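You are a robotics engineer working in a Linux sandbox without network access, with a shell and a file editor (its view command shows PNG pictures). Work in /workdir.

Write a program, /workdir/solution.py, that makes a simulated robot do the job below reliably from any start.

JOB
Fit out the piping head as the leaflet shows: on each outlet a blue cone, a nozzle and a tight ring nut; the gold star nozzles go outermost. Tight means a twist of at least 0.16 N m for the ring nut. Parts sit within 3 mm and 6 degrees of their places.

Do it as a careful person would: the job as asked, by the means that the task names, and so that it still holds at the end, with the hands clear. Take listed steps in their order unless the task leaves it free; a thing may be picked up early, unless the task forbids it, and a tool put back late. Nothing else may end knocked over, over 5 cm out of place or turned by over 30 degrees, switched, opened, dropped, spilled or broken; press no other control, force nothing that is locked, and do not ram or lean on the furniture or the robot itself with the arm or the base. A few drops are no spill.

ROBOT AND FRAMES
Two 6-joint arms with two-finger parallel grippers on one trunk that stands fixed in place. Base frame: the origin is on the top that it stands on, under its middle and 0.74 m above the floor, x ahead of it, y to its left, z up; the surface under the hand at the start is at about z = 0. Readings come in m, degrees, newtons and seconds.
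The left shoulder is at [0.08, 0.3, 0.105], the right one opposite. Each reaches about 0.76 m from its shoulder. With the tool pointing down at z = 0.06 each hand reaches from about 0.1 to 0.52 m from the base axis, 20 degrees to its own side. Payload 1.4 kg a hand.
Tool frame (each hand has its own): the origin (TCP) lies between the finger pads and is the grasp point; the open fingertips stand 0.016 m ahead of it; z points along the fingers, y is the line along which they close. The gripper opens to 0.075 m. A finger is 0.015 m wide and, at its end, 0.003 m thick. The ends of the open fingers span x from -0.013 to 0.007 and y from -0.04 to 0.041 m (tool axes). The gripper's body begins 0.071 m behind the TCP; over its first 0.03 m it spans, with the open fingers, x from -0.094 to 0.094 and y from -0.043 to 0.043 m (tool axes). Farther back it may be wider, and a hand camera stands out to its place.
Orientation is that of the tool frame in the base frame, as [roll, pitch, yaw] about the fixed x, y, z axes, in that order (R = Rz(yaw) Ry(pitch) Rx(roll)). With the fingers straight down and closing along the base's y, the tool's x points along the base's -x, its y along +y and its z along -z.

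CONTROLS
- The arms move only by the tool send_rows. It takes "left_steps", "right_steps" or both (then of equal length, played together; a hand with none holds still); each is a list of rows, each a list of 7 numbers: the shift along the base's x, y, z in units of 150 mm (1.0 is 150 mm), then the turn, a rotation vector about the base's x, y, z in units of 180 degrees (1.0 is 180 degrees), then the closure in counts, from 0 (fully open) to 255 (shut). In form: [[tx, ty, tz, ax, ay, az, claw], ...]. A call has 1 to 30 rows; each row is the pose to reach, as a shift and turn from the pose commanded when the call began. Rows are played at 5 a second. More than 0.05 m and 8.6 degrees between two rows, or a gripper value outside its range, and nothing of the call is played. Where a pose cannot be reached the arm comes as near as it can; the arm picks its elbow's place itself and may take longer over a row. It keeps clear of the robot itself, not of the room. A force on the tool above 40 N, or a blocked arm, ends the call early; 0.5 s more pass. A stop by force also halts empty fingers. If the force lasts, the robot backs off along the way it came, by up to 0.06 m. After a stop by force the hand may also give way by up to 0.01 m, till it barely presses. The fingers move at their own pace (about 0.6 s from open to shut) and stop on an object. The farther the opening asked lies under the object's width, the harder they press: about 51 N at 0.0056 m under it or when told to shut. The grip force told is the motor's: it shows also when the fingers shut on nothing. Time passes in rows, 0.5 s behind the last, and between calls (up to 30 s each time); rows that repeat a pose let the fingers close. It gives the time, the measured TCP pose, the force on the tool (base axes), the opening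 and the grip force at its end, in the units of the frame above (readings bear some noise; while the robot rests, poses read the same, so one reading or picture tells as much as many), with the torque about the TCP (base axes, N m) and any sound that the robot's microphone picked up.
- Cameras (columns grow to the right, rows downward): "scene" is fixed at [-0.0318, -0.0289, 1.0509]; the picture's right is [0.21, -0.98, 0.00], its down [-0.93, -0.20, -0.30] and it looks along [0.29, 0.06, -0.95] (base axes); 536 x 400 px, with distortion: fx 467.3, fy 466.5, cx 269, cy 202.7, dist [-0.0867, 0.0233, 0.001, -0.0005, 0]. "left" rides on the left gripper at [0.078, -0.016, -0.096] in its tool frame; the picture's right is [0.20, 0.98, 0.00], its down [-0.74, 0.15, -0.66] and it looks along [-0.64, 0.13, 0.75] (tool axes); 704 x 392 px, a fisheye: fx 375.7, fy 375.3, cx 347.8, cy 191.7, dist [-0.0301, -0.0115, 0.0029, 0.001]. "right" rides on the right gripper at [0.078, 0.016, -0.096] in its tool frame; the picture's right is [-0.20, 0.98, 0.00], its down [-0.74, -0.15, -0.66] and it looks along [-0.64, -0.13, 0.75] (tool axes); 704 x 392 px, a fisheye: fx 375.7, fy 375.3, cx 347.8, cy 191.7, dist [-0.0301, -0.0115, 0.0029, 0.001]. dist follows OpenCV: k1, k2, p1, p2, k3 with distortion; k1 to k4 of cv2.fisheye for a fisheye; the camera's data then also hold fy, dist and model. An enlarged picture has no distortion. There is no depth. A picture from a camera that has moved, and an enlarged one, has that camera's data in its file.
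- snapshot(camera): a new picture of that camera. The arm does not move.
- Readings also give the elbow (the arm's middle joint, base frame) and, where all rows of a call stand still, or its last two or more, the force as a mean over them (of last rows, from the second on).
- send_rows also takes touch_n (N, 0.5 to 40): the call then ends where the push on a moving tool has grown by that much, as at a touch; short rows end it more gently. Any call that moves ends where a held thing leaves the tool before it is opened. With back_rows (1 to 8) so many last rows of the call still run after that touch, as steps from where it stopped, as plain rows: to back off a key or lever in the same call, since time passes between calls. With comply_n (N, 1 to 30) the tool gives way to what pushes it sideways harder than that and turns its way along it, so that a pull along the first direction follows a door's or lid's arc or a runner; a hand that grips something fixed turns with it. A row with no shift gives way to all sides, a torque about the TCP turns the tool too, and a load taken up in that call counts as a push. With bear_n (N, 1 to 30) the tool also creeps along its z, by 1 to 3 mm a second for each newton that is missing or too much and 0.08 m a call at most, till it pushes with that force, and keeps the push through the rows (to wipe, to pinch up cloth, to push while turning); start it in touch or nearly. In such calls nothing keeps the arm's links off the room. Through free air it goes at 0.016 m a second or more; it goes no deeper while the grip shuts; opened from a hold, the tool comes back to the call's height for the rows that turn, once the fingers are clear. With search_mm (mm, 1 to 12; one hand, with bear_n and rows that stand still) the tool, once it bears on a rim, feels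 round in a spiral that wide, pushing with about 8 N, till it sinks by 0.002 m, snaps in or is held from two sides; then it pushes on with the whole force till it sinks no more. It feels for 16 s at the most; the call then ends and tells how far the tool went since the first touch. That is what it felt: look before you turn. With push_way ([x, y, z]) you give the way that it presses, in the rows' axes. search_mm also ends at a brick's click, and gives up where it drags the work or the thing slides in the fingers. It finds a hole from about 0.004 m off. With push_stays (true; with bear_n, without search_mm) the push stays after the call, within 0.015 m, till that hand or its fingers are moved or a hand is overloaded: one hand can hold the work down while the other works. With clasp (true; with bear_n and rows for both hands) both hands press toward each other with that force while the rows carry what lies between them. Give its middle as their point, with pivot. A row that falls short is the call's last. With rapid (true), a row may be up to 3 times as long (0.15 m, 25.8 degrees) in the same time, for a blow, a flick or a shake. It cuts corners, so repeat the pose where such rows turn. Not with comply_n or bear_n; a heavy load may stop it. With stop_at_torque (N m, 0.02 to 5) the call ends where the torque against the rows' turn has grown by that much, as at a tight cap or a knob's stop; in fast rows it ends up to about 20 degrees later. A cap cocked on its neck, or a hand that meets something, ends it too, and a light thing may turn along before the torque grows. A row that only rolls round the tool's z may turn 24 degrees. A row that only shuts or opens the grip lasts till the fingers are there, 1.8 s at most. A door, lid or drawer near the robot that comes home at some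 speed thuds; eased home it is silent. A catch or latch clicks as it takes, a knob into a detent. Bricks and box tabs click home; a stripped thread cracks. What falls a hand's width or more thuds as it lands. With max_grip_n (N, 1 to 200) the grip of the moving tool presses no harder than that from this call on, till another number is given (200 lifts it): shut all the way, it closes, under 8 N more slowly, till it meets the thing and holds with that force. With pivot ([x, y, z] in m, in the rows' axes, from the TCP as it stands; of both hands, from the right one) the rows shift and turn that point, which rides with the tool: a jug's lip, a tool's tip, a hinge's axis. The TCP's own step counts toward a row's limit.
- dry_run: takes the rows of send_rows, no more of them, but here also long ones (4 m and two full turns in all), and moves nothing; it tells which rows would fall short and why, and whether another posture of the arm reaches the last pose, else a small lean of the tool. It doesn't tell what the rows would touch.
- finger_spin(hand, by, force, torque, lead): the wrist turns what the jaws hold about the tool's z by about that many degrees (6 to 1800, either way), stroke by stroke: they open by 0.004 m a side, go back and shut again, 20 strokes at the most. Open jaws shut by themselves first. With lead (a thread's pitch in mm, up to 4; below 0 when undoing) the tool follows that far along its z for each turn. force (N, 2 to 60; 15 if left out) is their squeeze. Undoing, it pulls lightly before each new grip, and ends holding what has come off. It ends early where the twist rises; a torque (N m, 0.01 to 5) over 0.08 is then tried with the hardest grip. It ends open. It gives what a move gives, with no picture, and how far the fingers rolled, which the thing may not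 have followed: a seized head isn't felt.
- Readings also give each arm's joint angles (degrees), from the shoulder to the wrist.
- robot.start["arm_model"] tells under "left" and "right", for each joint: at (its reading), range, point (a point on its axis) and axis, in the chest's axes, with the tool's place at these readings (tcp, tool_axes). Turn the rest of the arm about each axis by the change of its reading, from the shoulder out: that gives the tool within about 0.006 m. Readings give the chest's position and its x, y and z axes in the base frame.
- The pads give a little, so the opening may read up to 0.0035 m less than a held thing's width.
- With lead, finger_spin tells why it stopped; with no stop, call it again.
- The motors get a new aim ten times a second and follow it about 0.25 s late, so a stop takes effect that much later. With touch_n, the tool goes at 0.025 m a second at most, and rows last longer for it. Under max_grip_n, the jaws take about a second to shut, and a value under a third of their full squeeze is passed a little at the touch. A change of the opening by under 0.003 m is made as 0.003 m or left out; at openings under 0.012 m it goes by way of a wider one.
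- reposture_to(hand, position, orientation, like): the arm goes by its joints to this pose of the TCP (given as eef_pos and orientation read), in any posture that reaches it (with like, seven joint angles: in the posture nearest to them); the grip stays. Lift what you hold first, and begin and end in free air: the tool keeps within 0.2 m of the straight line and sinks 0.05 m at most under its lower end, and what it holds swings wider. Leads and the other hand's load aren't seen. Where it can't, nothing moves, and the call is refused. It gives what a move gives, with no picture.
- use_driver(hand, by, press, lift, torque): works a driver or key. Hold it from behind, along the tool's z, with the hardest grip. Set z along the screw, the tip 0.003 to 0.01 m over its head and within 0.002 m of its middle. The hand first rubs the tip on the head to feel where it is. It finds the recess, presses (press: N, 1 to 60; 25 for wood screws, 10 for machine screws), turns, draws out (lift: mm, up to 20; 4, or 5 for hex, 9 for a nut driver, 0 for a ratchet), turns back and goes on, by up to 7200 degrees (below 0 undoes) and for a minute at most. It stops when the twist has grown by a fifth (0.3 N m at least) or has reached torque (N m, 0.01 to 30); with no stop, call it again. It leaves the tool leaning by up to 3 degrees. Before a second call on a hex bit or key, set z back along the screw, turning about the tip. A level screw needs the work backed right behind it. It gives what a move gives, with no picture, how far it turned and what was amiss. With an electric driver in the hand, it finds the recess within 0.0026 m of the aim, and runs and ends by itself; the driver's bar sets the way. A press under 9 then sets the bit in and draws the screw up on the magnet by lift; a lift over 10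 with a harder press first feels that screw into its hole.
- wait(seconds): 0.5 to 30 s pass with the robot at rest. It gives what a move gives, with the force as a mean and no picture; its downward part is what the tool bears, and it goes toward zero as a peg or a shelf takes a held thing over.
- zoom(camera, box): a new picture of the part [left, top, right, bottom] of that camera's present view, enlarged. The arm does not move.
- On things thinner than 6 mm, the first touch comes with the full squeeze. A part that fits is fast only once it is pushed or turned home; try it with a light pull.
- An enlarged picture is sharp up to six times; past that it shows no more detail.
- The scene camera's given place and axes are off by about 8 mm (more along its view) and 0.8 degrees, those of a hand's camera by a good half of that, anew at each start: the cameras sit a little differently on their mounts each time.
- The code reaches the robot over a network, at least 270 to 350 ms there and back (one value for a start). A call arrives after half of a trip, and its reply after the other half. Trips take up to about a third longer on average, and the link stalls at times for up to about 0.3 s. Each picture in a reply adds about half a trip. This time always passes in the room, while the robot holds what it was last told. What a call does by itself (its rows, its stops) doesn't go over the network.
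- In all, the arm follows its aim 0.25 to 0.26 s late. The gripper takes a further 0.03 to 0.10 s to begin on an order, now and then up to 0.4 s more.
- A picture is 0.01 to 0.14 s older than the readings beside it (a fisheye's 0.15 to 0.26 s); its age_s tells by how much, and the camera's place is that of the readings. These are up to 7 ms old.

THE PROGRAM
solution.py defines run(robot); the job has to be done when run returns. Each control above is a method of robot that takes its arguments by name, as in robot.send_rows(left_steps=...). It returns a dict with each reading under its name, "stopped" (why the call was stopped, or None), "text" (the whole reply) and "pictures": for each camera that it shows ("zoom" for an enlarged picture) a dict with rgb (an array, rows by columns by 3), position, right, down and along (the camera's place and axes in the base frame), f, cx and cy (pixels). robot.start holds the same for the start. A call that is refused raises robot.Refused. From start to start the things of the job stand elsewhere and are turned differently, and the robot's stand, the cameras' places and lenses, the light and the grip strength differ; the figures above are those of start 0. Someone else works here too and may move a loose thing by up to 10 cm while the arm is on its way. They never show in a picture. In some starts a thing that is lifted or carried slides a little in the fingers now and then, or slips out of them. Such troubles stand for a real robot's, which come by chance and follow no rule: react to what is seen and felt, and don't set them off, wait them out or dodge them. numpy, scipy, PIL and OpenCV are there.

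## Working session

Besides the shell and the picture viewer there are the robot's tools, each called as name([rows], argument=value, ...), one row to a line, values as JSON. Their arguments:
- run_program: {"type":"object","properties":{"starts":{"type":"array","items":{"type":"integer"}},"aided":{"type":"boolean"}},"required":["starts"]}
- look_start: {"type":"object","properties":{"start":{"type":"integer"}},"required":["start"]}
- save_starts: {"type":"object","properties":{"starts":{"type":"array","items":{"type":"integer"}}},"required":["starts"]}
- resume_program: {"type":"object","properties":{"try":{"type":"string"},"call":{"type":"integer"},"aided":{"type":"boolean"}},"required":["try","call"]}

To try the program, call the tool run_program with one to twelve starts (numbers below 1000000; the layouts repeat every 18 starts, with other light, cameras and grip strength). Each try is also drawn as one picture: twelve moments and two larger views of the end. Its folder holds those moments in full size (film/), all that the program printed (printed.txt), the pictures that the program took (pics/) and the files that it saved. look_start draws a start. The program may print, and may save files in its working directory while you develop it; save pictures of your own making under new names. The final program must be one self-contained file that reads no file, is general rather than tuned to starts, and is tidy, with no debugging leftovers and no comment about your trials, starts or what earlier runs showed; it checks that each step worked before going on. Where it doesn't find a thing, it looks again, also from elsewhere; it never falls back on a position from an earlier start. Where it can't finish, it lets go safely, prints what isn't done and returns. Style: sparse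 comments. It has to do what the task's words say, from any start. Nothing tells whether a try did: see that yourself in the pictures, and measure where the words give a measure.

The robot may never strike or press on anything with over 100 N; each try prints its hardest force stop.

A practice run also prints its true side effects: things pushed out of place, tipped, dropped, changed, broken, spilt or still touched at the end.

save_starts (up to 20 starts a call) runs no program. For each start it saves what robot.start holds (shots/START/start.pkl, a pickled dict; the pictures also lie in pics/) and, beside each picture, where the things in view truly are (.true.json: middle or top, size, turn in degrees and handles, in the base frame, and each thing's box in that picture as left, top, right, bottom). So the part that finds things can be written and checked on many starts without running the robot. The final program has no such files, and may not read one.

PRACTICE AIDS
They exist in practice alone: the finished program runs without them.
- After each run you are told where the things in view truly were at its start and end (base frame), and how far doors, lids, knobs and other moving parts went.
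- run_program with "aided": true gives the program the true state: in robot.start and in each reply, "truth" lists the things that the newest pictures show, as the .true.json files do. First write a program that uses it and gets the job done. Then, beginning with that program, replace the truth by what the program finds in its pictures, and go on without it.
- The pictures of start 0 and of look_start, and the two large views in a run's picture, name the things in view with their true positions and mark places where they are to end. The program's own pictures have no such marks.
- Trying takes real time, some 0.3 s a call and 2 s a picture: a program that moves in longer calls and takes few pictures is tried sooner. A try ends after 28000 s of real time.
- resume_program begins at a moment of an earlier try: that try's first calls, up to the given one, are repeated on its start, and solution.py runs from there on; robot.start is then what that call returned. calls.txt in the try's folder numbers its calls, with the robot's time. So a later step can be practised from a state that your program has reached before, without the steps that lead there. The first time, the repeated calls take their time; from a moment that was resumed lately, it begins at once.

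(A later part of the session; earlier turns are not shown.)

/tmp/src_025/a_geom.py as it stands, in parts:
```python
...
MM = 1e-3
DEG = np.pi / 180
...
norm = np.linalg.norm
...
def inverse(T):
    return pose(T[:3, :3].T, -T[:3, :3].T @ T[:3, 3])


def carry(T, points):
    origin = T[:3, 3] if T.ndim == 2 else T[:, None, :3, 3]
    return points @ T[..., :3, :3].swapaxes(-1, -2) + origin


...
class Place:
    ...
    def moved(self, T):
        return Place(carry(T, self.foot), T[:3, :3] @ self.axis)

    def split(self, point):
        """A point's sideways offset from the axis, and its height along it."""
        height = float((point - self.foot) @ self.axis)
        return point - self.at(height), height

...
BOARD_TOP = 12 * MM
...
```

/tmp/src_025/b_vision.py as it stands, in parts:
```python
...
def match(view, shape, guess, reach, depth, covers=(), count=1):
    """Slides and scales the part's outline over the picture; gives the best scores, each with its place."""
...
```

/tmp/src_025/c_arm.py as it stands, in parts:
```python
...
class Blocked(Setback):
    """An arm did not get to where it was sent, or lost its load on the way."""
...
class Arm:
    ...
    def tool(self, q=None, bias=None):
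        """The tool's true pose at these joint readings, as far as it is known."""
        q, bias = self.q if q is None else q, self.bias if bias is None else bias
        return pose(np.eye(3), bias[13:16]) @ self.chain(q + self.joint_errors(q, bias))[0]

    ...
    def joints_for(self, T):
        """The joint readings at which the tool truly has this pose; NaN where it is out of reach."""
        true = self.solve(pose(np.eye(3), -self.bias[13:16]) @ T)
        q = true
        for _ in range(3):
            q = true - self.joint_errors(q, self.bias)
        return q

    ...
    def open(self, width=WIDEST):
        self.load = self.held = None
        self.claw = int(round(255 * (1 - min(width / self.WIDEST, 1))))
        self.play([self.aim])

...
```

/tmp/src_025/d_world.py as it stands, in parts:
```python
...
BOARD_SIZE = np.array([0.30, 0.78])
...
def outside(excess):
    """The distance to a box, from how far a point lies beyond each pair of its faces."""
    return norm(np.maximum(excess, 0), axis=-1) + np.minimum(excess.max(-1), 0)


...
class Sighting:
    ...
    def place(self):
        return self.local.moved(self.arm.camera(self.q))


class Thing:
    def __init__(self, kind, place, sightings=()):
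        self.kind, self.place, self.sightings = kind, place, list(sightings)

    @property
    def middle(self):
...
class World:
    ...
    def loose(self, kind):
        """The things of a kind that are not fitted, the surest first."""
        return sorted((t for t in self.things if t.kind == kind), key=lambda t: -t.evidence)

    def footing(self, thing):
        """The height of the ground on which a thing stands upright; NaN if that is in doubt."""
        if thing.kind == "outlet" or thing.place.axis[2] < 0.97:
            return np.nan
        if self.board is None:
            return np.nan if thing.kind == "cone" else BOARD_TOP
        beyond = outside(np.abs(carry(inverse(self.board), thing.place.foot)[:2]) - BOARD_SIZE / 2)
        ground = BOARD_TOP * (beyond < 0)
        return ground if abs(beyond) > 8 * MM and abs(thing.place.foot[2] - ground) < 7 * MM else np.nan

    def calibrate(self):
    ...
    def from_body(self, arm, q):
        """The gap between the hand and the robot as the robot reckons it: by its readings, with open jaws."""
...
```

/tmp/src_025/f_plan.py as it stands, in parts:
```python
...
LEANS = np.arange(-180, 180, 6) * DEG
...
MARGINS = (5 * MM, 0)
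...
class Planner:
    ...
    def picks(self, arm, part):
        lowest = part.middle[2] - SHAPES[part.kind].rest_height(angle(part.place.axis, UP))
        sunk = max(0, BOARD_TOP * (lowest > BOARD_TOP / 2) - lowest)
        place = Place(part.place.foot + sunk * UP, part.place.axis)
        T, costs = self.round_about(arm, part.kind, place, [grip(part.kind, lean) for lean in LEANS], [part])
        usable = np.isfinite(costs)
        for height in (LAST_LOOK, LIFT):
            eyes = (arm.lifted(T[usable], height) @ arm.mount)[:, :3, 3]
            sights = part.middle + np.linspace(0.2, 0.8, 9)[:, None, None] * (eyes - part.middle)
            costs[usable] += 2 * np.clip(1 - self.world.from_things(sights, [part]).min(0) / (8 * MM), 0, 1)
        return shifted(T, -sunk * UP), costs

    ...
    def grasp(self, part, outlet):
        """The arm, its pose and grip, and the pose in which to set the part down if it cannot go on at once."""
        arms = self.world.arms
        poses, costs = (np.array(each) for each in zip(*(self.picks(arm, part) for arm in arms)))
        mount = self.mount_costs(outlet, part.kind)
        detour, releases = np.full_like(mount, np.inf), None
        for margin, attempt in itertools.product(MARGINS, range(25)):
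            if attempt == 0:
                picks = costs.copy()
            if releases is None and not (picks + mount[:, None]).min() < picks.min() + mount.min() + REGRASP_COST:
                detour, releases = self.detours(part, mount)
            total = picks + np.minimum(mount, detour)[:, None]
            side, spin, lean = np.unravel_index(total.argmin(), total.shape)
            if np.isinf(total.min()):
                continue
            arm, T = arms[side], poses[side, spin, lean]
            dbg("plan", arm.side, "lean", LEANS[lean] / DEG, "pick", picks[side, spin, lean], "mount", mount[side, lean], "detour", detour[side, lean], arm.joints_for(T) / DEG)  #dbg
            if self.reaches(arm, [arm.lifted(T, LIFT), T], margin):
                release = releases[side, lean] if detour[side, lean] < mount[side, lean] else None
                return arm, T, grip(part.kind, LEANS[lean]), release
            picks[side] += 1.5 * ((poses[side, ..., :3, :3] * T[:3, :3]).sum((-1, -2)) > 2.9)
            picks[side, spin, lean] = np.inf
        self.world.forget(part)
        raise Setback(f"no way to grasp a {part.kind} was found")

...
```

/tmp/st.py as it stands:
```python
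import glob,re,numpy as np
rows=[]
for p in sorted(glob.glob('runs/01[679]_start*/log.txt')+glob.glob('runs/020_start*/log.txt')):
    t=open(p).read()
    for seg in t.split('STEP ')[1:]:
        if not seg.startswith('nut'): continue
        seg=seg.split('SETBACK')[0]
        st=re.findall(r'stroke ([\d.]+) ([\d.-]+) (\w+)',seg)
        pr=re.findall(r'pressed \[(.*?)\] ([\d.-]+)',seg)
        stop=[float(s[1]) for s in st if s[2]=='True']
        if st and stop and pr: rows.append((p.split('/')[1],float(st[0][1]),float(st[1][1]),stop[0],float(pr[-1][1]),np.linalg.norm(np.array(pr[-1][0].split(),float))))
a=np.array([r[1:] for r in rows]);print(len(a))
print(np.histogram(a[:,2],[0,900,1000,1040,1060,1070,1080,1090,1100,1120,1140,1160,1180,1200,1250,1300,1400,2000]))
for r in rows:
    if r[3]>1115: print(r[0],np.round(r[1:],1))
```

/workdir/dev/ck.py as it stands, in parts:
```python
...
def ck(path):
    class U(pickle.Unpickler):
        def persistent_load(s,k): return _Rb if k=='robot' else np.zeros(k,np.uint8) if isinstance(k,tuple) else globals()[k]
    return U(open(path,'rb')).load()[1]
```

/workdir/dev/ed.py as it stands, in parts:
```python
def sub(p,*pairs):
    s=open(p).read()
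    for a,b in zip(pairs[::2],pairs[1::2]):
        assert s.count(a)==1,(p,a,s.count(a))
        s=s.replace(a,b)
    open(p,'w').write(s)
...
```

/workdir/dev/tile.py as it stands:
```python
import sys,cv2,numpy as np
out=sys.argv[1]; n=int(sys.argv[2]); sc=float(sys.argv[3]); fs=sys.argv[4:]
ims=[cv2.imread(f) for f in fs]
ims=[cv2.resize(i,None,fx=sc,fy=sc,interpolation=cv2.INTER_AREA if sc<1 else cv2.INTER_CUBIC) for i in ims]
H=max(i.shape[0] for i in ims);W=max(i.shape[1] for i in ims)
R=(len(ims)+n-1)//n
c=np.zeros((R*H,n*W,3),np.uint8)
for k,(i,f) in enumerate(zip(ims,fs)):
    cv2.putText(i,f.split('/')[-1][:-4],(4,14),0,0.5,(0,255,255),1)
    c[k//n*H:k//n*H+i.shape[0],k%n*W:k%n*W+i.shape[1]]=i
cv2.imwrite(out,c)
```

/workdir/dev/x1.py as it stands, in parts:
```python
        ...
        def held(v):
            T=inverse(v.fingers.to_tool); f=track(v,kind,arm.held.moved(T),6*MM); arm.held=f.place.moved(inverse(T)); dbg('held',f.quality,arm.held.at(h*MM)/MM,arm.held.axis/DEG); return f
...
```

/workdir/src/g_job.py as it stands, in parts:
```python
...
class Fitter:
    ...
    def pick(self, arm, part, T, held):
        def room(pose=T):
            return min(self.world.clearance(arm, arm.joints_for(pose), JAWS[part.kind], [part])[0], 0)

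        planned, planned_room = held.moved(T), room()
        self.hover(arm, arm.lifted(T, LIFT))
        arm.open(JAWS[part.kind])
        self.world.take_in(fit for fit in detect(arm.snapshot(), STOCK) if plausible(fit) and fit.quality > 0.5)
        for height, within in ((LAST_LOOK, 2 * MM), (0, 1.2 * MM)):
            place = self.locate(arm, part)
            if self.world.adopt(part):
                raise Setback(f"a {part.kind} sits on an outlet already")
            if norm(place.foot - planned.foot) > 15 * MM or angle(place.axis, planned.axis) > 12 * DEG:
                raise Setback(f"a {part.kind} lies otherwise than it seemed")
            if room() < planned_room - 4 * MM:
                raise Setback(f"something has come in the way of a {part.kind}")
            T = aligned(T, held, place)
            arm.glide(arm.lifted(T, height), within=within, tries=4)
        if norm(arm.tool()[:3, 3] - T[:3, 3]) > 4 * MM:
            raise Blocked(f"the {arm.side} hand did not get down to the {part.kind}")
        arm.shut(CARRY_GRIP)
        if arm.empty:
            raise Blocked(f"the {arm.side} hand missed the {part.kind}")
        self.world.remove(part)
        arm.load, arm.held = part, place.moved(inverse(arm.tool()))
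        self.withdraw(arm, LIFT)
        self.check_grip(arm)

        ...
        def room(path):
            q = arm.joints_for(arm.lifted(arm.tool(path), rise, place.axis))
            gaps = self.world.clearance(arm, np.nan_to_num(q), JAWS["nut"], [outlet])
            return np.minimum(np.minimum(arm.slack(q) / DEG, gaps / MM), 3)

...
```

run_program(starts=[94,112,36,37,38,39,41,45,46,48,49,52])

```text
start 94: the program ran to its end; ended at 1631 s after 933 calls; force stops 0; side effects: none; picture: runs/025_start94/film.png
truly, at the start (base frame, m): piping head middle [0.226, 0.101, 0.036], turned -90.0 degrees; star nozzle middle [0.367, 0.048, 0.035], turned -178.0 degrees; blue cone middle [0.102, 0.419, 0.013], turned 33.0 degrees; plain nozzle middle [0.393, -0.084, 0.035], turned -28.0 degrees; blue cone middle [0.153, 0.025, 0.027], turned 15.0 degrees; plain nozzle middle [0.398, 0.287, 0.035], turned -9.0 degrees; blue cone middle [0.251, -0.206, 0.027], turned -108.0 degrees; star nozzle middle [0.425, 0.235, 0.035], turned 124.0 degrees; ring nut middle [0.369, 0.384, 0.021], turned -80.0 degrees; ring nut middle [0.349, 0.178, 0.021], turned 39.0 degrees; ring nut middle [0.315, 0.013, 0.021], turned -3.0 degrees; ring nut middle [0.343, -0.3, 0.017], turned -33.0 degrees; nozzle board middle [0.301, 0.101, 0.011], turned -90.0 degrees; piping head leaflet middle [0.565, 0.08, 0.133], turned -90.0 degrees
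truly, at the end (base frame, m): piping head middle [0.225, 0.101, 0.036], turned -90.0 degrees; star nozzle middle [0.226, -0.005, 0.086], turned 140.0 degrees; plain nozzle middle [0.225, 0.065, 0.086], turned 9.0 degrees; plain nozzle middle [0.226, 0.135, 0.086], turned -50.0 degrees; star nozzle middle [0.225, 0.205, 0.086], turned 107.0 degrees; ring nut middle [0.225, 0.206, 0.06], turned -116.0 degrees; ring nut middle [0.225, 0.136, 0.06], turned 6.0 degrees; ring nut middle [0.225, 0.066, 0.06], turned -7.0 degrees; ring nut middle [0.226, -0.004, 0.06], turned 133.0 degrees
All four outlets are fitted and their nuts are tight.

start 112: the program ran to its end; ended at 2613 s after 1524 calls; force stops 0; side effects: none; picture: runs/025_start112/film.png
truly, at the start (base frame, m): piping head middle [0.226, 0.101, 0.036], turned -90.0 degrees; blue cone middle [0.115, 0.358, 0.013], turned -150.0 degrees; star nozzle middle [0.367, 0.048, 0.035], turned -178.0 degrees; blue cone middle [0.102, 0.419, 0.013], turned 33.0 degrees; plain nozzle middle [0.393, -0.084, 0.035], turned -28.0 degrees; blue cone middle [0.153, 0.025, 0.027], turned 15.0 degrees; plain nozzle middle [0.398, 0.287, 0.035], turned -9.0 degrees; blue cone middle [0.251, -0.206, 0.027], turned -108.0 degrees; star nozzle middle [0.425, 0.235, 0.035], turned 124.0 degrees; ring nut middle [0.369, 0.384, 0.021], turned -80.0 degrees; ring nut middle [0.349, 0.178, 0.021], turned 39.0 degrees; ring nut middle [0.315, 0.013, 0.021], turned -3.0 degrees; ring nut middle [0.343, -0.3, 0.017], turned -33.0 degrees; nozzle board middle [0.301, 0.101, 0.011], turned -90.0 degrees; piping head leaflet middle [0.565, 0.08, 0.133], turned -90.0 degrees
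truly, at the end (base frame, m): piping head middle [0.226, 0.101, 0.036], turned -90.0 degrees; blue cone middle [0.115, 0.358, 0.013], turned -150.0 degrees; star nozzle middle [0.367, 0.048, 0.035], turned -178.0 degrees; blue cone middle [0.226, 0.136, 0.065], turned -121.0 degrees; plain nozzle middle [0.393, -0.084, 0.035], turned -28.0 degrees; blue cone middle [0.226, 0.066, 0.065], turned 113.0 degrees; plain nozzle middle [0.398, 0.287, 0.035], turned -9.0 degrees; blue cone middle [0.226, -0.005, 0.065], turned -151.0 degrees; star nozzle middle [0.425, 0.235, 0.035], turned 124.0 degrees; ring nut middle [0.369, 0.384, 0.021], turned -80.0 degrees; ring nut middle [0.315, 0.013, 0.021], turned -3.0 degrees; ring nut middle [0.343, -0.3, 0.017], turned -33.0 degrees; nozzle board middle [0.301, 0.101, 0.011], turned -90.0 degrees
d not get down to the cone
Setback: the left hand did not get down to the cone
Setback: the left hand did not get down to the cone
Setback: the left hand did not get down to the cone
Setback: the left hand did not get down to the cone
Setback: the left hand did not get down to the cone
Setback: the left hand did not get down to the cone
Setback: the left hand did not get down to the cone
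Setback: the left hand did not get down to the cone
Setback: the left hand did not get down to the cone
Setback: the left hand did not get down to the cone
Setback: the left hand did not get down to the cone
Setback: the left hand did not get down to the cone
Setback: the left hand did not get down to the cone
Setback: the left hand did not get down to the cone
Setback: the left hand did not get down to the cone
Setback: the left hand did not get down to the cone
Setback: the left hand did not get down to the cone
Setback: the left hand did not get down to the cone
Setback: the left hand did not get down to the cone
Setback: the left hand did not get down to the cone
Setback: the left hand did not get down to the cone
Setback: the left hand did not get down to the cone
Setback: the left hand did not get down to the cone
Setback: the left hand did not get down to the cone
Setback: the left hand did not get down to the cone
Setback: the left hand did not get down to the cone
Setback: the left hand did not get down to the cone
Setback: the left hand did not get down to the cone
Setback: the left hand did not get down to the cone
Setback: the left hand did not get down to the cone
Setback: the left hand did not get down to the cone
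Setback: the left hand did not get down to the cone
Setback: the left hand did not get down to the cone
Setback: the left hand did not get down to the cone
Setback: the left hand did not get down to the cone
Setback: the left hand did not get down to the cone
~^^^^^^^^^^^^^^^^^^^^^^^^^^^^^^^^^^^^^^^^^^^^^^^^^^^^^^^^^^^^^^^^^^^^^^^^^^^^^^^^^^^^^^^^^^^^^^
  File "solution.py", line 794, in play
    self.state = self.robot.send_rows(**{self.side + "_steps": self.rows(rows)}, **options)
                 ~~~~~~~~~~~~~~~~~~~~^^^^^^^^^^^^^^^^^^^^^^^^^^^^^^^^^^^^^^^^^^^^^^^^^^^^^^
  File "solution.py", line 2105, in call
    if _S["t"] - _S.setdefault("t0", self.start.get("time", 0)) > CAP: raise RuntimeError("dev time cap")
                                                                       ^^^^^^^^^^^^^^^^^^^^^^^^^^^^^^^^^^
RuntimeError: dev time cap

start 36: the program ran to its end; ended at 1457 s after 824 calls; force stops 0; side effects: none; picture: runs/025_start36/film.png
truly, at the start (base frame, m): piping head middle [0.26, 0.03, 0.036], turned -90.0 degrees; blue cone middle [0.169, 0.074, 0.015], turned -112.0 degrees; star nozzle middle [0.472, -0.021, 0.035], turned 142.0 degrees; blue cone middle [0.164, 0.235, 0.015], turned 96.0 degrees; plain nozzle middle [0.405, -0.038, 0.035], turned 112.0 degrees; blue cone middle [0.161, -0.053, 0.015], turned -108.0 degrees; plain nozzle middle [0.409, 0.062, 0.035], turned -160.0 degrees; blue cone middle [0.26, -0.296, 0.027], turned 7.0 degrees; star nozzle middle [0.477, 0.069, 0.035], turned -116.0 degrees; ring nut middle [0.407, 0.34, 0.021], turned 89.0 degrees; ring nut middle [0.472, 0.183, 0.021], turned -147.0 degrees; ring nut middle [0.442, -0.099, 0.021], turned 108.0 degrees; ring nut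 middle [0.321, -0.328, 0.021], turned -169.0 degrees; nozzle board middle [0.335, 0.03, 0.011], turned -90.0 degrees; piping head leaflet middle [0.616, 0.003, 0.133], turned -90.0 degrees
truly, at the end (base frame, m): piping head middle [0.26, 0.031, 0.036], turned -90.0 degrees; star nozzle middle [0.26, -0.074, 0.086], turned 155.0 degrees; plain nozzle middle [0.259, -0.004, 0.086], turned 138.0 degrees; plain nozzle middle [0.259, 0.065, 0.086], turned -156.0 degrees; star nozzle middle [0.26, 0.135, 0.086], turned -100.0 degrees; ring nut middle [0.26, 0.136, 0.06], turned 73.0 degrees; ring nut middle [0.26, 0.066, 0.06], turned 149.0 degrees; ring nut middle [0.26, -0.004, 0.06], turned 142.0 degrees; ring nut middle [0.259, -0.074, 0.06], turned -139.0 degrees
All four outlets are fitted and their nuts are tight.

start 37: the program ran to its end; ended at 1288 s after 794 calls; force stops 0; side effects: none; picture: runs/025_start37/film.png
truly, at the start (base frame, m): piping head middle [0.216, -0.049, 0.036], turned -90.0 degrees; blue cone middle [0.238, 0.311, 0.027], turned -151.0 degrees; star nozzle middle [0.352, 0.012, 0.035], turned 24.0 degrees; blue cone middle [0.159, 0.169, 0.027], turned -127.0 degrees; plain nozzle middle [0.416, -0.107, 0.035], turned 54.0 degrees; blue cone middle [0.222, -0.292, 0.027], turned 56.0 degrees; plain nozzle middle [0.358, 0.146, 0.035], turned -4.0 degrees; blue cone middle [0.127, -0.175, 0.015], turned -16.0 degrees; star nozzle middle [0.417, -0.03, 0.035], turned 50.0 degrees; ring nut middle [0.396, 0.211, 0.021], turned 35.0 degrees; ring nut middle [0.416, 0.069, 0.021], turned 15.0 degrees; ring nut middle [0.32, -0.133, 0.021], turned -161.0 degrees; ring nut middle [0.273, -0.42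, 0.021], turned 175.0 degrees; nozzle board middle [0.291, -0.049, 0.011], turned -90.0 degrees; piping head leaflet middle [0.567, 0.003, 0.133], turned -88.0 degrees
truly, at the end (base frame, m): piping head middle [0.217, -0.049, 0.036], turned -90.0 degrees; star nozzle middle [0.217, 0.056, 0.086], turned 19.0 degrees; plain nozzle middle [0.217, -0.084, 0.086], turned 84.0 degrees; plain nozzle middle [0.218, -0.014, 0.086], turned -58.0 degrees; star nozzle middle [0.217, -0.155, 0.086], turned 47.0 degrees; ring nut middle [0.216, 0.056, 0.06], turned -29.0 degrees; ring nut middle [0.217, -0.014, 0.06], turned -30.0 degrees; ring nut middle [0.217, -0.084, 0.06], turned -172.0 degrees; ring nut middle [0.217, -0.154, 0.06], turned -81.0 degrees
All four outlets are fitted and their nuts are tight.

start 38: the program ran to its end; ended at 1326 s after 830 calls; force stops 0; side effects: none; picture: runs/025_start38/film.png
truly, at the start (base frame, m): piping head middle [0.144, 0.057, 0.036], turned 89.0 degrees; blue cone middle [0.19, 0.318, 0.027], turned -21.0 degrees; star nozzle middle [0.389, 0.112, 0.035], turned -119.0 degrees; blue cone middle [0.217, 0.057, 0.027], turned 170.0 degrees; plain nozzle middle [0.321, -0.122, 0.035], turned 25.0 degrees; blue cone middle [0.198, -0.269, 0.027], turned 148.0 degrees; plain nozzle middle [0.373, -0.06, 0.035], turned 37.0 degrees; blue cone middle [0.24, -0.029, 0.027], turned -8.0 degrees; star nozzle middle [0.411, -0.118, 0.035], turned 167.0 degrees; ring nut middle [0.302, 0.351, 0.021], turned -147.0 degrees; ring nut middle [0.37, 0.172, 0.021], turned -178.0 degrees; ring nut middle [0.361, 0.023, 0.021], turned -15.0 degrees; ring nut middle [0.405, -0.347, 0.021], turned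 48.0 degrees; piping head leaflet middle [0.563, -0.026, 0.133], turned -88.0 degrees; nozzle board middle [0.286, -0.029, 0.011], turned -91.0 degrees
truly, at the end (base frame, m): piping head middle [0.145, 0.057, 0.036], turned 89.0 degrees; star nozzle middle [0.146, 0.162, 0.086], turned -144.0 degrees; plain nozzle middle [0.144, 0.022, 0.086], turned 68.0 degrees; plain nozzle middle [0.145, 0.092, 0.086], turned 80.0 degrees; star nozzle middle [0.142, -0.048, 0.086], turned -126.0 degrees; ring nut middle [0.146, 0.162, 0.06], turned 115.0 degrees; ring nut middle [0.145, 0.092, 0.06], turned 117.0 degrees; ring nut middle [0.144, 0.022, 0.06], turned -56.0 degrees; ring nut middle [0.143, -0.048, 0.06], turned 109.0 degrees
All four outlets are fitted and their nuts are tight.

start 39: the program ran to its end; ended at 1475 s after 870 calls; force stops 0; side effects: none; picture: runs/025_start39/film.png
truly, at the start (base frame, m): piping head middle [0.201, 0.056, 0.036], turned -91.0 degrees; blue cone middle [0.186, 0.421, 0.027], turned -169.0 degrees; star nozzle middle [0.404, 0.227, 0.035], turned -45.0 degrees; blue cone middle [0.13, 0.16, 0.027], turned -175.0 degrees; plain nozzle middle [0.377, -0.108, 0.035], turned -176.0 degrees; blue cone middle [0.215, -0.281, 0.027], turned 95.0 degrees; plain nozzle middle [0.323, 0.047, 0.035], turned 45.0 degrees; blue cone middle [0.103, -0.127, 0.015], turned 54.0 degrees; star nozzle middle [0.419, 0.145, 0.035], turned -32.0 degrees; ring nut middle [0.349, 0.413, 0.021], turned 101.0 degrees; ring nut middle [0.339, 0.244, 0.021], turned 76.0 degrees; ring nut middle [0.418, -0.039, 0.021], turned 84.0 degrees; ring nut middle [0.33, -0.292, 0.021], turned -64.0 degrees; nozzle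 board middle [0.276, 0.055, 0.011], turned -91.0 degrees; piping head leaflet middle [0.565, 0.03, 0.133], turned -90.0 degrees
truly, at the end (base frame, m): piping head middle [0.201, 0.055, 0.036], turned -91.0 degrees; star nozzle middle [0.203, 0.159, 0.086], turned -61.0 degrees; plain nozzle middle [0.201, 0.019, 0.086], turned -123.0 degrees; plain nozzle middle [0.202, 0.09, 0.086], turned 27.0 degrees; star nozzle middle [0.2, -0.05, 0.086], turned -83.0 degrees; ring nut middle [0.203, 0.16, 0.06], turned 14.0 degrees; ring nut middle [0.202, 0.09, 0.06], turned -26.0 degrees; ring nut middle [0.201, 0.02, 0.06], turned 90.0 degrees; ring nut middle [0.2, -0.05, 0.06], turned -14.0 degrees
Setback: a cone is not where it was seen
All four outlets are fitted and their nuts are tight.

start 41: the program ran to its end; ended at 1342 s after 822 calls; force stops 0; side effects: none; picture: runs/025_start41/film.png
truly, at the start (base frame, m): piping head middle [0.219, -0.095, 0.036], turned 113.0 degrees; blue cone middle [0.189, 0.115, 0.027], turned 60.0 degrees; star nozzle middle [0.419, -0.038, 0.035], turned 175.0 degrees; blue cone middle [0.194, 0.203, 0.027], turned 95.0 degrees; plain nozzle middle [0.37, -0.103, 0.035], turned 165.0 degrees; blue cone middle [0.308, -0.302, 0.027], turned 64.0 degrees; plain nozzle middle [0.455, -0.133, 0.035], turned -71.0 degrees; blue cone middle [0.253, -0.351, 0.027], turned 149.0 degrees; star nozzle middle [0.45, 0.076, 0.035], turned 76.0 degrees; ring nut middle [0.416, 0.263, 0.021], turned -68.0 degrees; ring nut middle [0.381, 0.094, 0.021], turned 5.0 degrees; ring nut middle [0.45, -0.204, 0.021], turned -27.0 degrees; ring nut middle [0.412, -0.464, 0.021], turned 39.0 degrees;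 nozzle board middle [0.335, -0.118, 0.011], turned -90.0 degrees; piping head leaflet middle [0.611, -0.109, 0.133], turned -90.0 degrees
truly, at the end (base frame, m): piping head middle [0.219, -0.095, 0.036], turned 113.0 degrees; star nozzle middle [0.26, -0.191, 0.086], turned 159.0 degrees; plain nozzle middle [0.205, -0.063, 0.086], turned -167.0 degrees; plain nozzle middle [0.233, -0.127, 0.086], turned -55.0 degrees; star nozzle middle [0.178, 0.001, 0.086], turned 40.0 degrees; ring nut middle [0.178, 0.002, 0.06], turned -122.0 degrees; ring nut middle [0.206, -0.063, 0.06], turned 19.0 degrees; ring nut middle [0.233, -0.127, 0.06], turned -14.0 degrees; ring nut middle [0.261, -0.191, 0.06], turned 92.0 degrees
Setback: a cone is not where it was seen
All four outlets are fitted and their nuts are tight.

start 45: the program ran to its end; ended at 1434 s after 860 calls; force stops 0; side effects: none; picture: runs/025_start45/film.png
truly, at the start (base frame, m): piping head middle [0.26, -0.02, 0.036], turned -90.0 degrees; blue cone middle [0.254, 0.325, 0.027], turned 121.0 degrees; star nozzle middle [0.428, 0.19, 0.035], turned 32.0 degrees; blue cone middle [0.186, 0.024, 0.027], turned -91.0 degrees; plain nozzle middle [0.381, -0.122, 0.035], turned 122.0 degrees; blue cone middle [0.163, -0.198, 0.015], turned -79.0 degrees; plain nozzle middle [0.464, -0.231, 0.035], turned -150.0 degrees; blue cone middle [0.255, -0.332, 0.027], turned -95.0 degrees; star nozzle middle [0.454, 0.111, 0.035], turned 155.0 degrees; ring nut middle [0.459, 0.252, 0.021], turned -81.0 degrees; ring nut middle [0.449, -0.013, 0.021], turned -16.0 degrees; ring nut middle [0.474, -0.12, 0.021], turned -143.0 degrees; ring nut middle [0.435, -0.314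, 0.021], turned 71.0 degrees; nozzle board middle [0.335, -0.02, 0.011], turned -90.0 degrees; piping head leaflet middle [0.615, -0.02, 0.133], turned -90.0 degrees
truly, at the end (base frame, m): piping head middle [0.259, -0.02, 0.036], turned -90.0 degrees; star nozzle middle [0.26, 0.085, 0.086], turned 4.0 degrees; plain nozzle middle [0.259, -0.054, 0.086], turned 141.0 degrees; plain nozzle middle [0.259, 0.016, 0.086], turned -93.0 degrees; star nozzle middle [0.259, -0.124, 0.086], turned 103.0 degrees; ring nut middle [0.259, 0.085, 0.06], turned -175.0 degrees; ring nut middle [0.259, 0.015, 0.06], turned 38.0 degrees; ring nut middle [0.259, -0.055, 0.06], turned -99.0 degrees; ring nut middle [0.259, -0.125, 0.06], turned 100.0 degrees
Setback: a cone is not where it was seen
All four outlets are fitted and their nuts are tight.

start 46: the program ran to its end; ended at 1386 s after 819 calls; force stops 0; side effects: none; picture: runs/025_start46/film.png
truly, at the start (base frame, m): piping head middle [0.184, 0.049, 0.036], turned 82.0 degrees; blue cone middle [0.221, 0.27, 0.027], turned -45.0 degrees; star nozzle middle [0.37, 0.097, 0.035], turned 104.0 degrees; blue cone middle [0.176, 0.387, 0.027], turned 162.0 degrees; plain nozzle middle [0.321, 0.114, 0.035], turned 91.0 degrees; blue cone middle [0.293, 0.018, 0.027], turned -158.0 degrees; plain nozzle middle [0.385, -0.14, 0.035], turned 102.0 degrees; blue cone middle [0.258, -0.261, 0.027], turned -69.0 degrees; star nozzle middle [0.462, 0.272, 0.035], turned 104.0 degrees; ring nut middle [0.313, 0.389, 0.021], turned -22.0 degrees; ring nut middle [0.323, 0.267, 0.021], turned -134.0 degrees; ring nut middle [0.313, -0.099, 0.021], turned -107.0 degrees; ring nut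 middle [0.422, -0.235, 0.021], turned -21.0 degrees; nozzle board middle [0.326, 0.071, 0.011], turned -88.0 degrees; piping head leaflet middle [0.614, 0.065, 0.133], turned -92.0 degrees
truly, at the end (base frame, m): piping head middle [0.185, 0.049, 0.036], turned 82.0 degrees; star nozzle middle [0.169, -0.055, 0.086], turned 62.0 degrees; plain nozzle middle [0.19, 0.084, 0.086], turned 82.0 degrees; plain nozzle middle [0.179, 0.015, 0.086], turned 149.0 degrees; star nozzle middle [0.2, 0.153, 0.086], turned 73.0 degrees; ring nut middle [0.2, 0.153, 0.06], turned -72.0 degrees; ring nut middle [0.19, 0.084, 0.06], turned 150.0 degrees; ring nut middle [0.179, 0.015, 0.06], turned -82.0 degrees; ring nut middle [0.169, -0.055, 0.06], turned 20.0 degrees
Setback: a cone is not where it was seen
All four outlets are fitted and their nuts are tight.

start 48: the program ran to its end; ended at 1348 s after 807 calls; force stops 0; side effects: none; picture: runs/025_start48/film.png
truly, at the start (base frame, m): piping head middle [0.249, -0.019, 0.036], turned -87.0 degrees; blue cone middle [0.238, 0.296, 0.027], turned 60.0 degrees; star nozzle middle [0.441, 0.105, 0.035], turned -44.0 degrees; blue cone middle [0.156, -0.012, 0.015], turned -164.0 degrees; plain nozzle middle [0.429, -0.082, 0.035], turned -139.0 degrees; blue cone middle [0.278, -0.256, 0.027], turned 158.0 degrees; plain nozzle middle [0.377, 0.045, 0.035], turned -151.0 degrees; blue cone middle [0.264, -0.322, 0.027], turned -66.0 degrees; star nozzle middle [0.384, -0.008, 0.035], turned -32.0 degrees; ring nut middle [0.357, 0.315, 0.021], turned 79.0 degrees; ring nut middle [0.373, 0.136, 0.021], turned -176.0 degrees; ring nut middle [0.458, -0.142, 0.021], turned -4.0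 degrees; ring nut middle [0.38, -0.39, 0.021], turned -39.0 degrees; piping head leaflet middle [0.622, -0.077, 0.133], turned -90.0 degrees; nozzle board middle [0.324, -0.015, 0.011], turned -87.0 degrees
truly, at the end (base frame, m): piping head middle [0.249, -0.019, 0.036], turned -87.0 degrees; star nozzle middle [0.243, 0.086, 0.086], turned -33.0 degrees; plain nozzle middle [0.25, -0.055, 0.086], turned -133.0 degrees; plain nozzle middle [0.247, 0.016, 0.086], turned -136.0 degrees; star nozzle middle [0.253, -0.124, 0.086], turned -36.0 degrees; ring nut middle [0.244, 0.086, 0.06], turned -10.0 degrees; ring nut middle [0.247, 0.016, 0.06], turned 149.0 degrees; ring nut middle [0.25, -0.054, 0.06], turned 48.0 degrees; ring nut middle [0.253, -0.124, 0.06], turned 66.0 degrees
All four outlets are fitted and their nuts are tight.

start 49: the program ran to its end; ended at 1410 s after 808 calls; force stops 0; side effects: none; picture: runs/025_start49/film.png
truly, at the start (base frame, m): piping head middle [0.263, 0.073, 0.036], turned -90.0 degrees; blue cone middle [0.287, 0.419, 0.027], turned 91.0 degrees; star nozzle middle [0.48, 0.285, 0.035], turned 68.0 degrees; blue cone middle [0.228, 0.404, 0.027], turned -117.0 degrees; plain nozzle middle [0.383, -0.089, 0.035], turned -63.0 degrees; blue cone middle [0.173, -0.104, 0.015], turned 98.0 degrees; plain nozzle middle [0.43, 0.274, 0.035], turned -5.0 degrees; blue cone middle [0.254, -0.279, 0.027], turned -152.0 degrees; star nozzle middle [0.478, -0.06, 0.035], turned -106.0 degrees; ring nut middle [0.462, 0.373, 0.021], turned 131.0 degrees; ring nut middle [0.345, 0.283, 0.021], turned -127.0 degrees; ring nut middle [0.349, 0.117, 0.021], turned 168.0 degrees; ring nut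 middle [0.364, -0.306, 0.021], turned -28.0 degrees; piping head leaflet middle [0.624, 0.026, 0.133], turned -90.0 degrees; nozzle board middle [0.338, 0.073, 0.011], turned -90.0 degrees
truly, at the end (base frame, m): piping head middle [0.264, 0.073, 0.036], turned -90.0 degrees; star nozzle middle [0.264, 0.178, 0.086], turned 51.0 degrees; plain nozzle middle [0.264, 0.038, 0.086], turned -45.0 degrees; plain nozzle middle [0.265, 0.108, 0.086], turned -57.0 degrees; star nozzle middle [0.263, -0.032, 0.086], turned -74.0 degrees; ring nut middle [0.265, 0.178, 0.06], turned 104.0 degrees; ring nut middle [0.264, 0.038, 0.06], turned 154.0 degrees; ring nut middle [0.264, 0.108, 0.06], turned 141.0 degrees; ring nut middle [0.263, -0.032, 0.06], turned 29.0 degrees
Setback: no way to grasp a nut was found
All four outlets are fitted and their nuts are tight.

start 52: the program ran to its end; ended at 1413 s after 863 calls; force stops 0; side effects: none; picture: runs/025_start52/film.png
truly, at the start (base frame, m): piping head middle [0.208, -0.079, 0.036], turned 51.0 degrees; blue cone middle [0.25, 0.327, 0.027], turned 99.0 degrees; star nozzle middle [0.437, -0.028, 0.035], turned -177.0 degrees; blue cone middle [0.203, 0.179, 0.027], turned 35.0 degrees; plain nozzle middle [0.41, -0.167, 0.035], turned 85.0 degrees; blue cone middle [0.27, -0.262, 0.027], turned -88.0 degrees; plain nozzle middle [0.461, 0.051, 0.035], turned -119.0 degrees; blue cone middle [0.283, -0.405, 0.027], turned 71.0 degrees; star nozzle middle [0.385, -0.039, 0.035], turned 5.0 degrees; ring nut middle [0.423, 0.306, 0.021], turned 100.0 degrees; ring nut middle [0.406, 0.128, 0.021], turned -163.0 degrees; ring nut middle [0.397, -0.236, 0.021], turned -167.0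 degrees; ring nut middle [0.36, -0.392, 0.021], turned 40.0 degrees; nozzle board middle [0.326, -0.044, 0.011], turned -88.0 degrees; piping head leaflet middle [0.605, -0.011, 0.133], turned -90.0 degrees
truly, at the end (base frame, m): piping head middle [0.209, -0.079, 0.036], turned 51.0 degrees; star nozzle middle [0.275, 0.002, 0.086], turned -156.0 degrees; plain nozzle middle [0.187, -0.107, 0.086], turned 122.0 degrees; plain nozzle middle [0.231, -0.052, 0.086], turned -150.0 degrees; star nozzle middle [0.143, -0.161, 0.086], turned 16.0 degrees; ring nut middle [0.142, -0.16, 0.06], turned 15.0 degrees; ring nut middle [0.275, 0.003, 0.06], turned -156.0 degrees; ring nut middle [0.186, -0.106, 0.06], turned -129.0 degrees; ring nut middle [0.231, -0.052, 0.06], turned 103.0 degrees
Setback: a cone is not where it was seen
All four outlets are fitted and their nuts are tight.
```

```bash
cd /workdir; sed -i 's/020_start/025_start/; s/runs\/01\[679\]_start/runs\/none/' /tmp/st.py; python3 /tmp/st.py; n=$(grep -n "SETBACK" runs/025_start112/log.txt | head -1 | cut -d: -f1); sed -n "$((n-14)),$((n+40))p" runs/025_start112/log.txt | grep -v route | cut -c1-200
```

```text
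44
(array([ 0,  0,  0,  0,  2, 24,  7,  8,  2,  1,  0,  0,  0,  0,  0,  0,  0]), array([   0,  900, 1000, 1040, 1060, 1070, 1080, 1090, 1100, 1120, 1140,
       1160, 1180, 1200, 1250, 1300, 1400, 2000]))
025_start36 [1.2430e+02 3.4330e+02 1.1207e+03 8.0000e-01 1.9000e+00]
[125 233s] dry (14, 0.004, 0.0) hort: row 15, 16, 17 (row 15: the arm would meet the robot's body; short by 0.004 m and 0.0 degrees; another posture of the arm reaches the last pose)
[125 233s] plan left lean -120.0 pick 3.23 mount inf detour 13.01 [ 30.6 -15.5 130.6  79.2   1.1  33.8]
[126 233s] dry (10, 0.007, 0.0) , 17, 18, 19, 20, 21 (row 11: the arm would meet the robot's body; short by 0.007 m and 0.0 degrees; another posture of the arm reaches the last pose)
[126 233s] plan left lean -108.0 pick 8.62 mount inf detour 7.98 [ 54.8   1.4 123.7  87.8  17.4  71.9]
[132 243s]   see cone 0.71 1.0 [111.4 355.8  22.3] [-1.6 -1.8  1.2] [-54.4   0.2 -18. ]
[133 247s]   servo [11.1  2.4] [-1.1 -1.9  1.4] [ 0.  -0.7  0.4  0.3  0.1  0.3] [0.4 1.  1.  1.8 1.2 1.  0.4 1.3 1.1 1.6 1.3 1.2]
[134 248s]   servo [10.1  1.9] [-0.9 -1.6 -0.5] [ 0.1 -0.1  0.4 -0.1  0.1  0.2] [0.4 1.  1.  1.8 1.3 1.  0.3 1.3 0.9 1.6 1.3 1.2]
[135 248s]   see cone 0.74 1.0 [112.2 358.1  20.7] [-0.5  0.8 -0.3] [-54.3   0.3 -18.2]
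[136 250s]   servo [6.7 0.8] [ 0.5 -0.6 -0. ] [-0.1  0.3 -0.1  0.1  0.2  0. ] [0.4 1.  1.  1.8 1.4 1.  0.3 1.3 0.9 1.6 1.3 1.2]
[140 255s]   servo [6.7 4.6 4.9 4.5] [3.1 1.5 3.9] [-0.1 -0.4 -0.9  0.9  0.4 -0.2] [0.4 1.  1.  2.  1.6 1.  0.4 1.3 1.2 1.6 1.3 1.4]
[140 255s] SETBACK the left hand did not get down to the cone
[142 258s]   servo [11.2] [3.3 3.9 1.9] [-0.2 -0.1 -1.   0.2  0.  -0.1] [0.4 1.  0.6 2.  1.6 1.  0.5 1.3 1.2 1.4 1.3 1.4]
[143 259s]   servo [7.7] [1.  0.7 0.5] [-0.4  0.6 -0.5  0.2 -0.1 -0.1] [0.4 1.  0.6 2.  1.6 1.  0.6 1.  1.2 1.3 1.3 1.4]
[144 260s]   servo [10.3] [1.7 2.1 1.5] [-0.2 -0.  -0.6  0.2 -0.  -0.1] [0.4 1.  0.6 2.  1.6 1.  0.7 1.  1.2 1.2 1.3 1.4]
[145 262s]   servo [8.8] [ 2.4  3.8 -3.1] [ 0.1  0.5 -0.3 -1.   0.   0. ] [0.4 1.  0.6 2.  1.6 1.  0.7 0.7 1.2 1.5 1.3 1.4]
[146 263s] STEP cone [112.5 357.6  20.5] 108.58 to 1
[146 263s] plan left lean -126.0 pick 1.4 mount inf detour 13.19 [ 27.  -10.6 129.3  79.9  -1.   31.7]
[147 263s] dry (14, 0.007, 0.0) , 17, 18, 19, 20, 21 (row 15: the arm would meet the robot's body; short by 0.007 m and 0.0 degrees; another posture of the arm reaches the last pose)
[147 263s] plan left lean -132.0 pick 2.83 mount inf detour 13.4 [ 24.   -4.2 127.3  80.7  -2.9  28.8]
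[148 263s] dry (14, 0.005, 0.0) w 15, 16, 17, 18, 19 (row 15: the arm would meet the robot's body; short by 0.005 m and 0.0 degrees; another posture of the arm reaches the last pose)
[148 263s] plan left lean -108.0 pick 9.46 mount inf detour 8.0 [ 54.8   0.9 124.   88.3  17.4  73.5]
[154 286s]   see cone 0.71 1.0 [112.3 356.9  20.6] [-0.2 -0.7  0.1] [-54.3   0.5 -18.3]
[155 289s]   servo [11.9  1.6] [ 0.3  1.5 -0.6] [-0.1  0.  -0.1 -0.2 -0.2 -0.2] [0.4 1.  0.6 1.9 1.5 1.  0.7 0.7 1.2 1.5 1.3 1.4]
[156 291s]   servo [12.7  2. ] [ 1.   1.6 -0.5] [ 0.1 -0.2 -0.1 -0.3  0.   0.1] [0.4 0.9 0.6 1.8 1.5 1.  0.6 0.7 1.3 1.5 1.3 1.3]
[157 291s]   see cone 0.73 1.0 [112.9 358.   20.5] [0.3 0.5 0.2] [-54.3   0.4 -18.4]
[158 293s]   servo [7.9 0.9] [ 0.4 -0.5 -0.7] [-0.1 -0.3  0.3 -0.3  0.1 -0.2] [0.4 0.9 0.6 1.6 1.5 1.  0.7 0.7 1.2 1.5 1.3 1.4]
[162 297s]   servo [7.4 5.9 5.5 5.3] [3.2 3.7 3.5] [ 0.4 -0.9 -0.9  0.7  0.3  0.2] [0.5 0.9 0.6 1.9 1.7 1.1 0.7 1.  1.4 1.5 1.3 1.4]
[162 297s] SETBACK the left hand did not get down to the cone
[164 300s]   servo [11.2] [ 1.5  4.1 -0.7] [ 1.  -0.3 -0.3 -0.2  0.3  2. ] [0.5 0.9 0.6 1.9 1.7 1.1 0.2 1.  1.4 1.5 1.3 0.9]
[165 302s]   servo [9.2] [2.7 2.7 0.3] [ 0.3 -0.3 -0.4 -0.   0.5  1.3] [0.6 0.9 0.6 1.9 1.7 1.3 0.2 1.1 1.4 1.6 1.3 0.9]
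[166 303s]   servo [9.2] [2.2 2.4 0.3] [ 0.4 -0.2 -0.4 -0.1  0.5  0.6] [0.6 0.9 0.6 1.9 1.7 1.4 0.2 1.2 1.4 1.6 1.3 0.9]
[167 304s]   servo [9.3] [ 3.8  4.6 -2.9] [ 0.5  0.1 -0.3 -1.1  0.5  0.2] [0.6 0.9 0.6 1.9 1.7 1.4 0.2 1.2 1.4 1.9 1.3 0.9]
[168 306s] STEP cone [112.6 357.6  20.3] 108.65 to 1
[168 306s] plan left lean -126.0 pick 1.38 mount inf detour 13.19 [ 27.  -10.6 129.3  79.9  -1.   31.8]
[169 306s] dry (15, 0.004, 0.0) , 17, 18, 19, 20, 21 (row 16: the arm would meet the robot's body; short by 0.004 m and 0.0 degrees; another posture of the arm reaches the last pose)
[169 306s] plan left lean -132.0 pick 2.8 mount inf detour 13.41 [ 24.   -4.2 127.3  80.7  -2.9  28.8]
[170 306s] dry (15, 0.006, 0.0) : row 16, 17, 18, 20 (row 16: the arm would meet the robot's body; short by 0.006 m and 0.0 degrees; another posture of the arm reaches the last pose)
[170 306s] plan left lean -138.0 pick 4.31 mount inf detour 13.6 [ 21.5   2.2 125.2  81.8  -4.5  26.3]
[171 306s] dry (17, 0.006, 0.0) ll short: row 18, 19 (row 18: the arm would meet the robot's body; short by 0.006 m and 0.0 degrees; another posture of the arm reaches the last pose)
[171 306s] plan left lean -108.0 pick 12.51 mount inf detour 8.0 [ 54.9   0.9 124.   88.3  17.4  73.6]
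[177 329s]   see cone 0.73 1.0 [112.6 357.2  20.3] [ 0.1 -0.4  0.1] [-54.3   0.4 -18.3]
[178 332s]   servo [12.4  1.1] [-0.1  0.8 -1.1] [ 0.2 -0.   0.1 -0.3 -0.1  0.1] [0.6 0.9 0.6 1.7 1.7 1.4 0.2 1.2 1.4 1.9 1.3 0.9]
```

```bash
cd /workdir && python3 - <<'E'
import re
t=open('runs/025_start112/log.txt').read()
for seg in t.split('STEP ')[3:24]:
    pl=re.findall(r'plan (.*)',seg); L=seg.split('\n'); k=[i for i,l in enumerate(L) if 'SETBACK' in l]
    print(L[0][:40],'|',len(pl),pl[-1][:110],'|',re.findall(r'\[[^\]]*\]',L[k[0]-1])[2] if k else 'ok')
E
for r in 016_start22 017_start22 019_start40 019_start58 019_start76 020_start94 020_start112 025_start94; do [ -f runs/$r/log.txt ] && python3 - $r <<'E'
import re,sys
t=open(f'runs/{sys.argv[1]}/log.txt').read()
for seg in t.split('STEP ')[1:]:
    if re.match(r'cone \[1[012]\d\.\d? +3[456]',seg):
        pl=re.findall(r'plan (.*)',seg); print(sys.argv[1],seg[:34],len(pl),pl[-1][:110],re.findall('SETBACK.*',seg)[:1])
E
done; python3 dev/tile.py /tmp/t.png 2 0.6 runs/025_start112/d_0132_locate.jpg runs/025_start112/d_0135_locate.jpg
```

```text
cone [113.1 357.6  21.1] 107.5 to 1 | 5 left lean -108.0 pick 8.62 mount inf detour 7.98 [ 54.8   1.4 123.7  87.8  17.4  71.9] | [3.1 1.5 3.9]
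cone [112.5 357.6  20.5] 108.58 to 1 | 3 left lean -108.0 pick 9.46 mount inf detour 8.0 [ 54.8   0.9 124.   88.3  17.4  73.5] | [3.2 3.7 3.5]
cone [112.6 357.6  20.3] 108.65 to 1 | 4 left lean -108.0 pick 12.51 mount inf detour 8.0 [ 54.9   0.9 124.   88.3  17.4  73.6] | [2.5 2.6 3.9]
017_start22 cone [112.5 356.1  17.2] 107.61 to 4 left lean -108.0 pick 7.5 mount inf detour 8.04 [ 52.4  -8.4 127.9  84.1  15.1  63.5] ['SETBACK the left arm stopped: stopped in row 2 (left hand): the held thing left the tool; the commanded pose is now the measured one']
017_start22 cone [106.2 360.7  15.5] 112.52 to 7 left lean -132.0 pick 7.49 mount inf detour 13.4 [ 44.3   2.1 124.2  83.8   7.1  49.4] ['SETBACK the left arm stopped: it fell short of its aim']
017_start22 cone [109.1 359.9  18.7] 110.05 to 8 left lean -114.0 pick 8.41 mount inf detour 9.21 [ 54.9  -7.5 127.1  84.   14.1  59.2] ['SETBACK the left arm stopped: it fell short of its aim']
019_start40 cone [110.2 359.6  14.1] 107.31 to 5 left lean -126.0 pick 9.55 mount inf detour 13.2 [ 32.   -3.  127.3  80.8   2.3  42.7] []
019_start58 cone [111.1 356.   14.7] 105.71 to 5 left lean -114.0 pick 9.68 mount inf detour 9.26 [ 44.4  -2.7 125.7  84.5  10.8  58.9] ['SETBACK the left arm stopped: stopped in row 2 (left hand): the force on the tool passed its limit at 40 N (the readings are from after the stop); the commanded pose is now the measured one']
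019_start76 cone [105.1 359.4  10.9] 106.05 to 4 left lean -126.0 pick 8.33 mount inf detour 13.24 [ 33.1  -1.9 127.5  80.7   1.7  42.9] []
020_start94 cone [110.8 354.5  15.8] 109.33 to 5 left lean -120.0 pick 6.89 mount inf detour 13.11 [ 42.1  -2.5 125.5  84.6  10.   57.2] []
020_start112 cone [113.3 357.4  18.8] 107.11 to 3 left lean -114.0 pick 5.51 mount inf detour 9.22 [ 45.2  -4.5 125.8  84.4  11.7  58.9] []
025_start94 cone [111.2 354.4  15.4] 109.44 to 5 left lean -120.0 pick 7.15 mount inf detour 13.11 [ 43.1  -2.5 125.4  84.5  10.3  56.5] []Traceback (most recent call last):
  File "<stdin>", line 5, in <module>
IndexError: list index out of range
```

View /tmp/t.png

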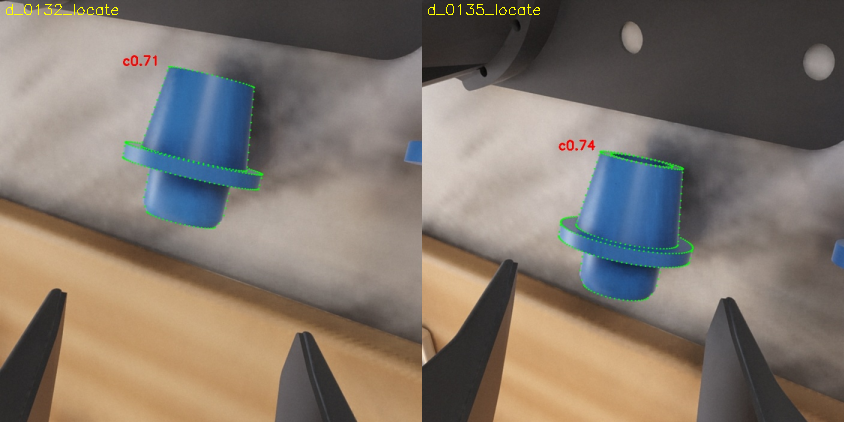

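```bash
cd /workdir && python3 - <<'E'
exec(open('dev/ed.py').read())
sub(D,"""        beyond = outside(np.abs(carry(inverse(self.board), thing.place.foot)[:2]) - BOARD_SIZE / 2)
        ground = BOARD_TOP * (beyond < 0)
        return ground if abs(beyond) > 8 * MM and abs(thing.place.foot[2] - ground) < 7 * MM else np.nan
""","""        ground = self.ground(thing.place.foot)
        return ground if abs(thing.place.foot[2] - ground) < 7 * MM else np.nan
""",
"""    def footing(self, thing):""",'''    def ground(self, point):
        """The height of the table or the board under a point; NaN near the board's edge."""
        beyond = outside(np.abs(carry(inverse(self.board), point)[:2]) - BOARD_SIZE / 2)
        return BOARD_TOP * (beyond < 0) if abs(beyond) > 10 * MM else np.nan

    def footing(self, thing):''',
"""kind, place, list(sightings)
""","""kind, place, list(sightings)
        self.fumbles = 0
""",
'''        """The things of a kind that are not fitted, the surest first."""
        return sorted((t for t in self.things if t.kind == kind), key''','''        """The things of a kind that are neither fitted nor given up, the surest first."""
        return sorted((t for t in self.things if t.kind == kind and t.fumbles < 10), key''')
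sub(F,"""        sunk = max(0, BOARD_TOP * (lowest > BOARD_TOP / 2) - lowest)
""","""        ground = np.nan_to_num(self.world.ground(part.middle), nan=BOARD_TOP * (lowest > BOARD_TOP / 2))
        sunk = (ground - lowest) * (lowest < ground + 10 * MM)
""",
"itertools.product(MARGINS, range(25))","itertools.product(MARGINS[part.fumbles % 3 // 2:], range(25))")
sub(G,"""        planned, planned_room = held.moved(T), room()
""","""        planned, planned_room = held.moved(T), room()
        part.fumbles += 1
""",
"> 4 * MM:\n            raise Blocked(f\"the {arm.side} hand did not get down","> min(2.5 + 1.5 * part.fumbles, 9) * MM:\n            raise Blocked(f\"the {arm.side} hand did not get down",
"""        arm.load, arm.held = part, place.moved(inverse(arm.tool()))
""","""        arm.load, arm.held, part.fumbles = part, place.moved(inverse(arm.tool())), 0
""")
E
sed -i 's/fumbles/tries/g' src/d_world.py src/f_plan.py src/g_job.py; python3 dev/build.py
cat dev/ck.py; cat > /tmp/p.py <<'E'
exec(open('dev/ck.py').read())
import glob
p=sorted(glob.glob('runs/025_start112/ck_*.pkl'))[2];print(p)
F=ck(p);W=F.world
for t in W.things+W.outlets: t.tries=0
part=min(W.loose('cone'),key=lambda t:norm(t.middle-[.113,.357,.02]))
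arm=F.arms[0];T,c=F.planner.picks(arm,part)
for k in np.argsort(c,axis=None)[:np.isfinite(c).sum()][:30]:
    s,l=np.unravel_index(k,c.shape);print(s,round(LEANS[l]/DEG),round(c[s,l],1),np.round(arm.joints_for(T[s,l])/DEG),round(W.from_body(arm,arm.joints_for(T[s,l])[None])[0]/MM,1))
E
python3 /tmp/p.py
```

```text
2146 lines
# F = ck('runs/X/ck_NNNN.pkl')
exec(open('/workdir/dev/replay.py').read())
import io
class _Rb:
    def dry_run(**k): return {'text':''}
def ck(path):
    class U(pickle.Unpickler):
        def persistent_load(s,k): return _Rb if k=='robot' else np.zeros(k,np.uint8) if isinstance(k,tuple) else globals()[k]
    return U(open(path,'rb')).load()[1]
runs/025_start112/ck_0121.pkl
19 -120 2.3 [ 31. -15. 131.  79.   1.  34.] 3.6
19 -126 2.9 [ 27.  -9. 129.  80.  -1.  31.] 2.7
19 -132 3.2 [ 24.  -3. 127.  81.  -3.  28.] 3.4
20 -120 3.6 [ 37.  -9. 128.  81.   6.  45.] 5.3
20 -114 4.0 [ 41. -14. 130.  81.   9.  49.] -0.8
19 -114 4.8 [ 35. -22. 132.  79.   4.  38.] -2.8
20 -126 4.9 [ 32.  -4. 126.  82.   3.  41.] 10.4
```

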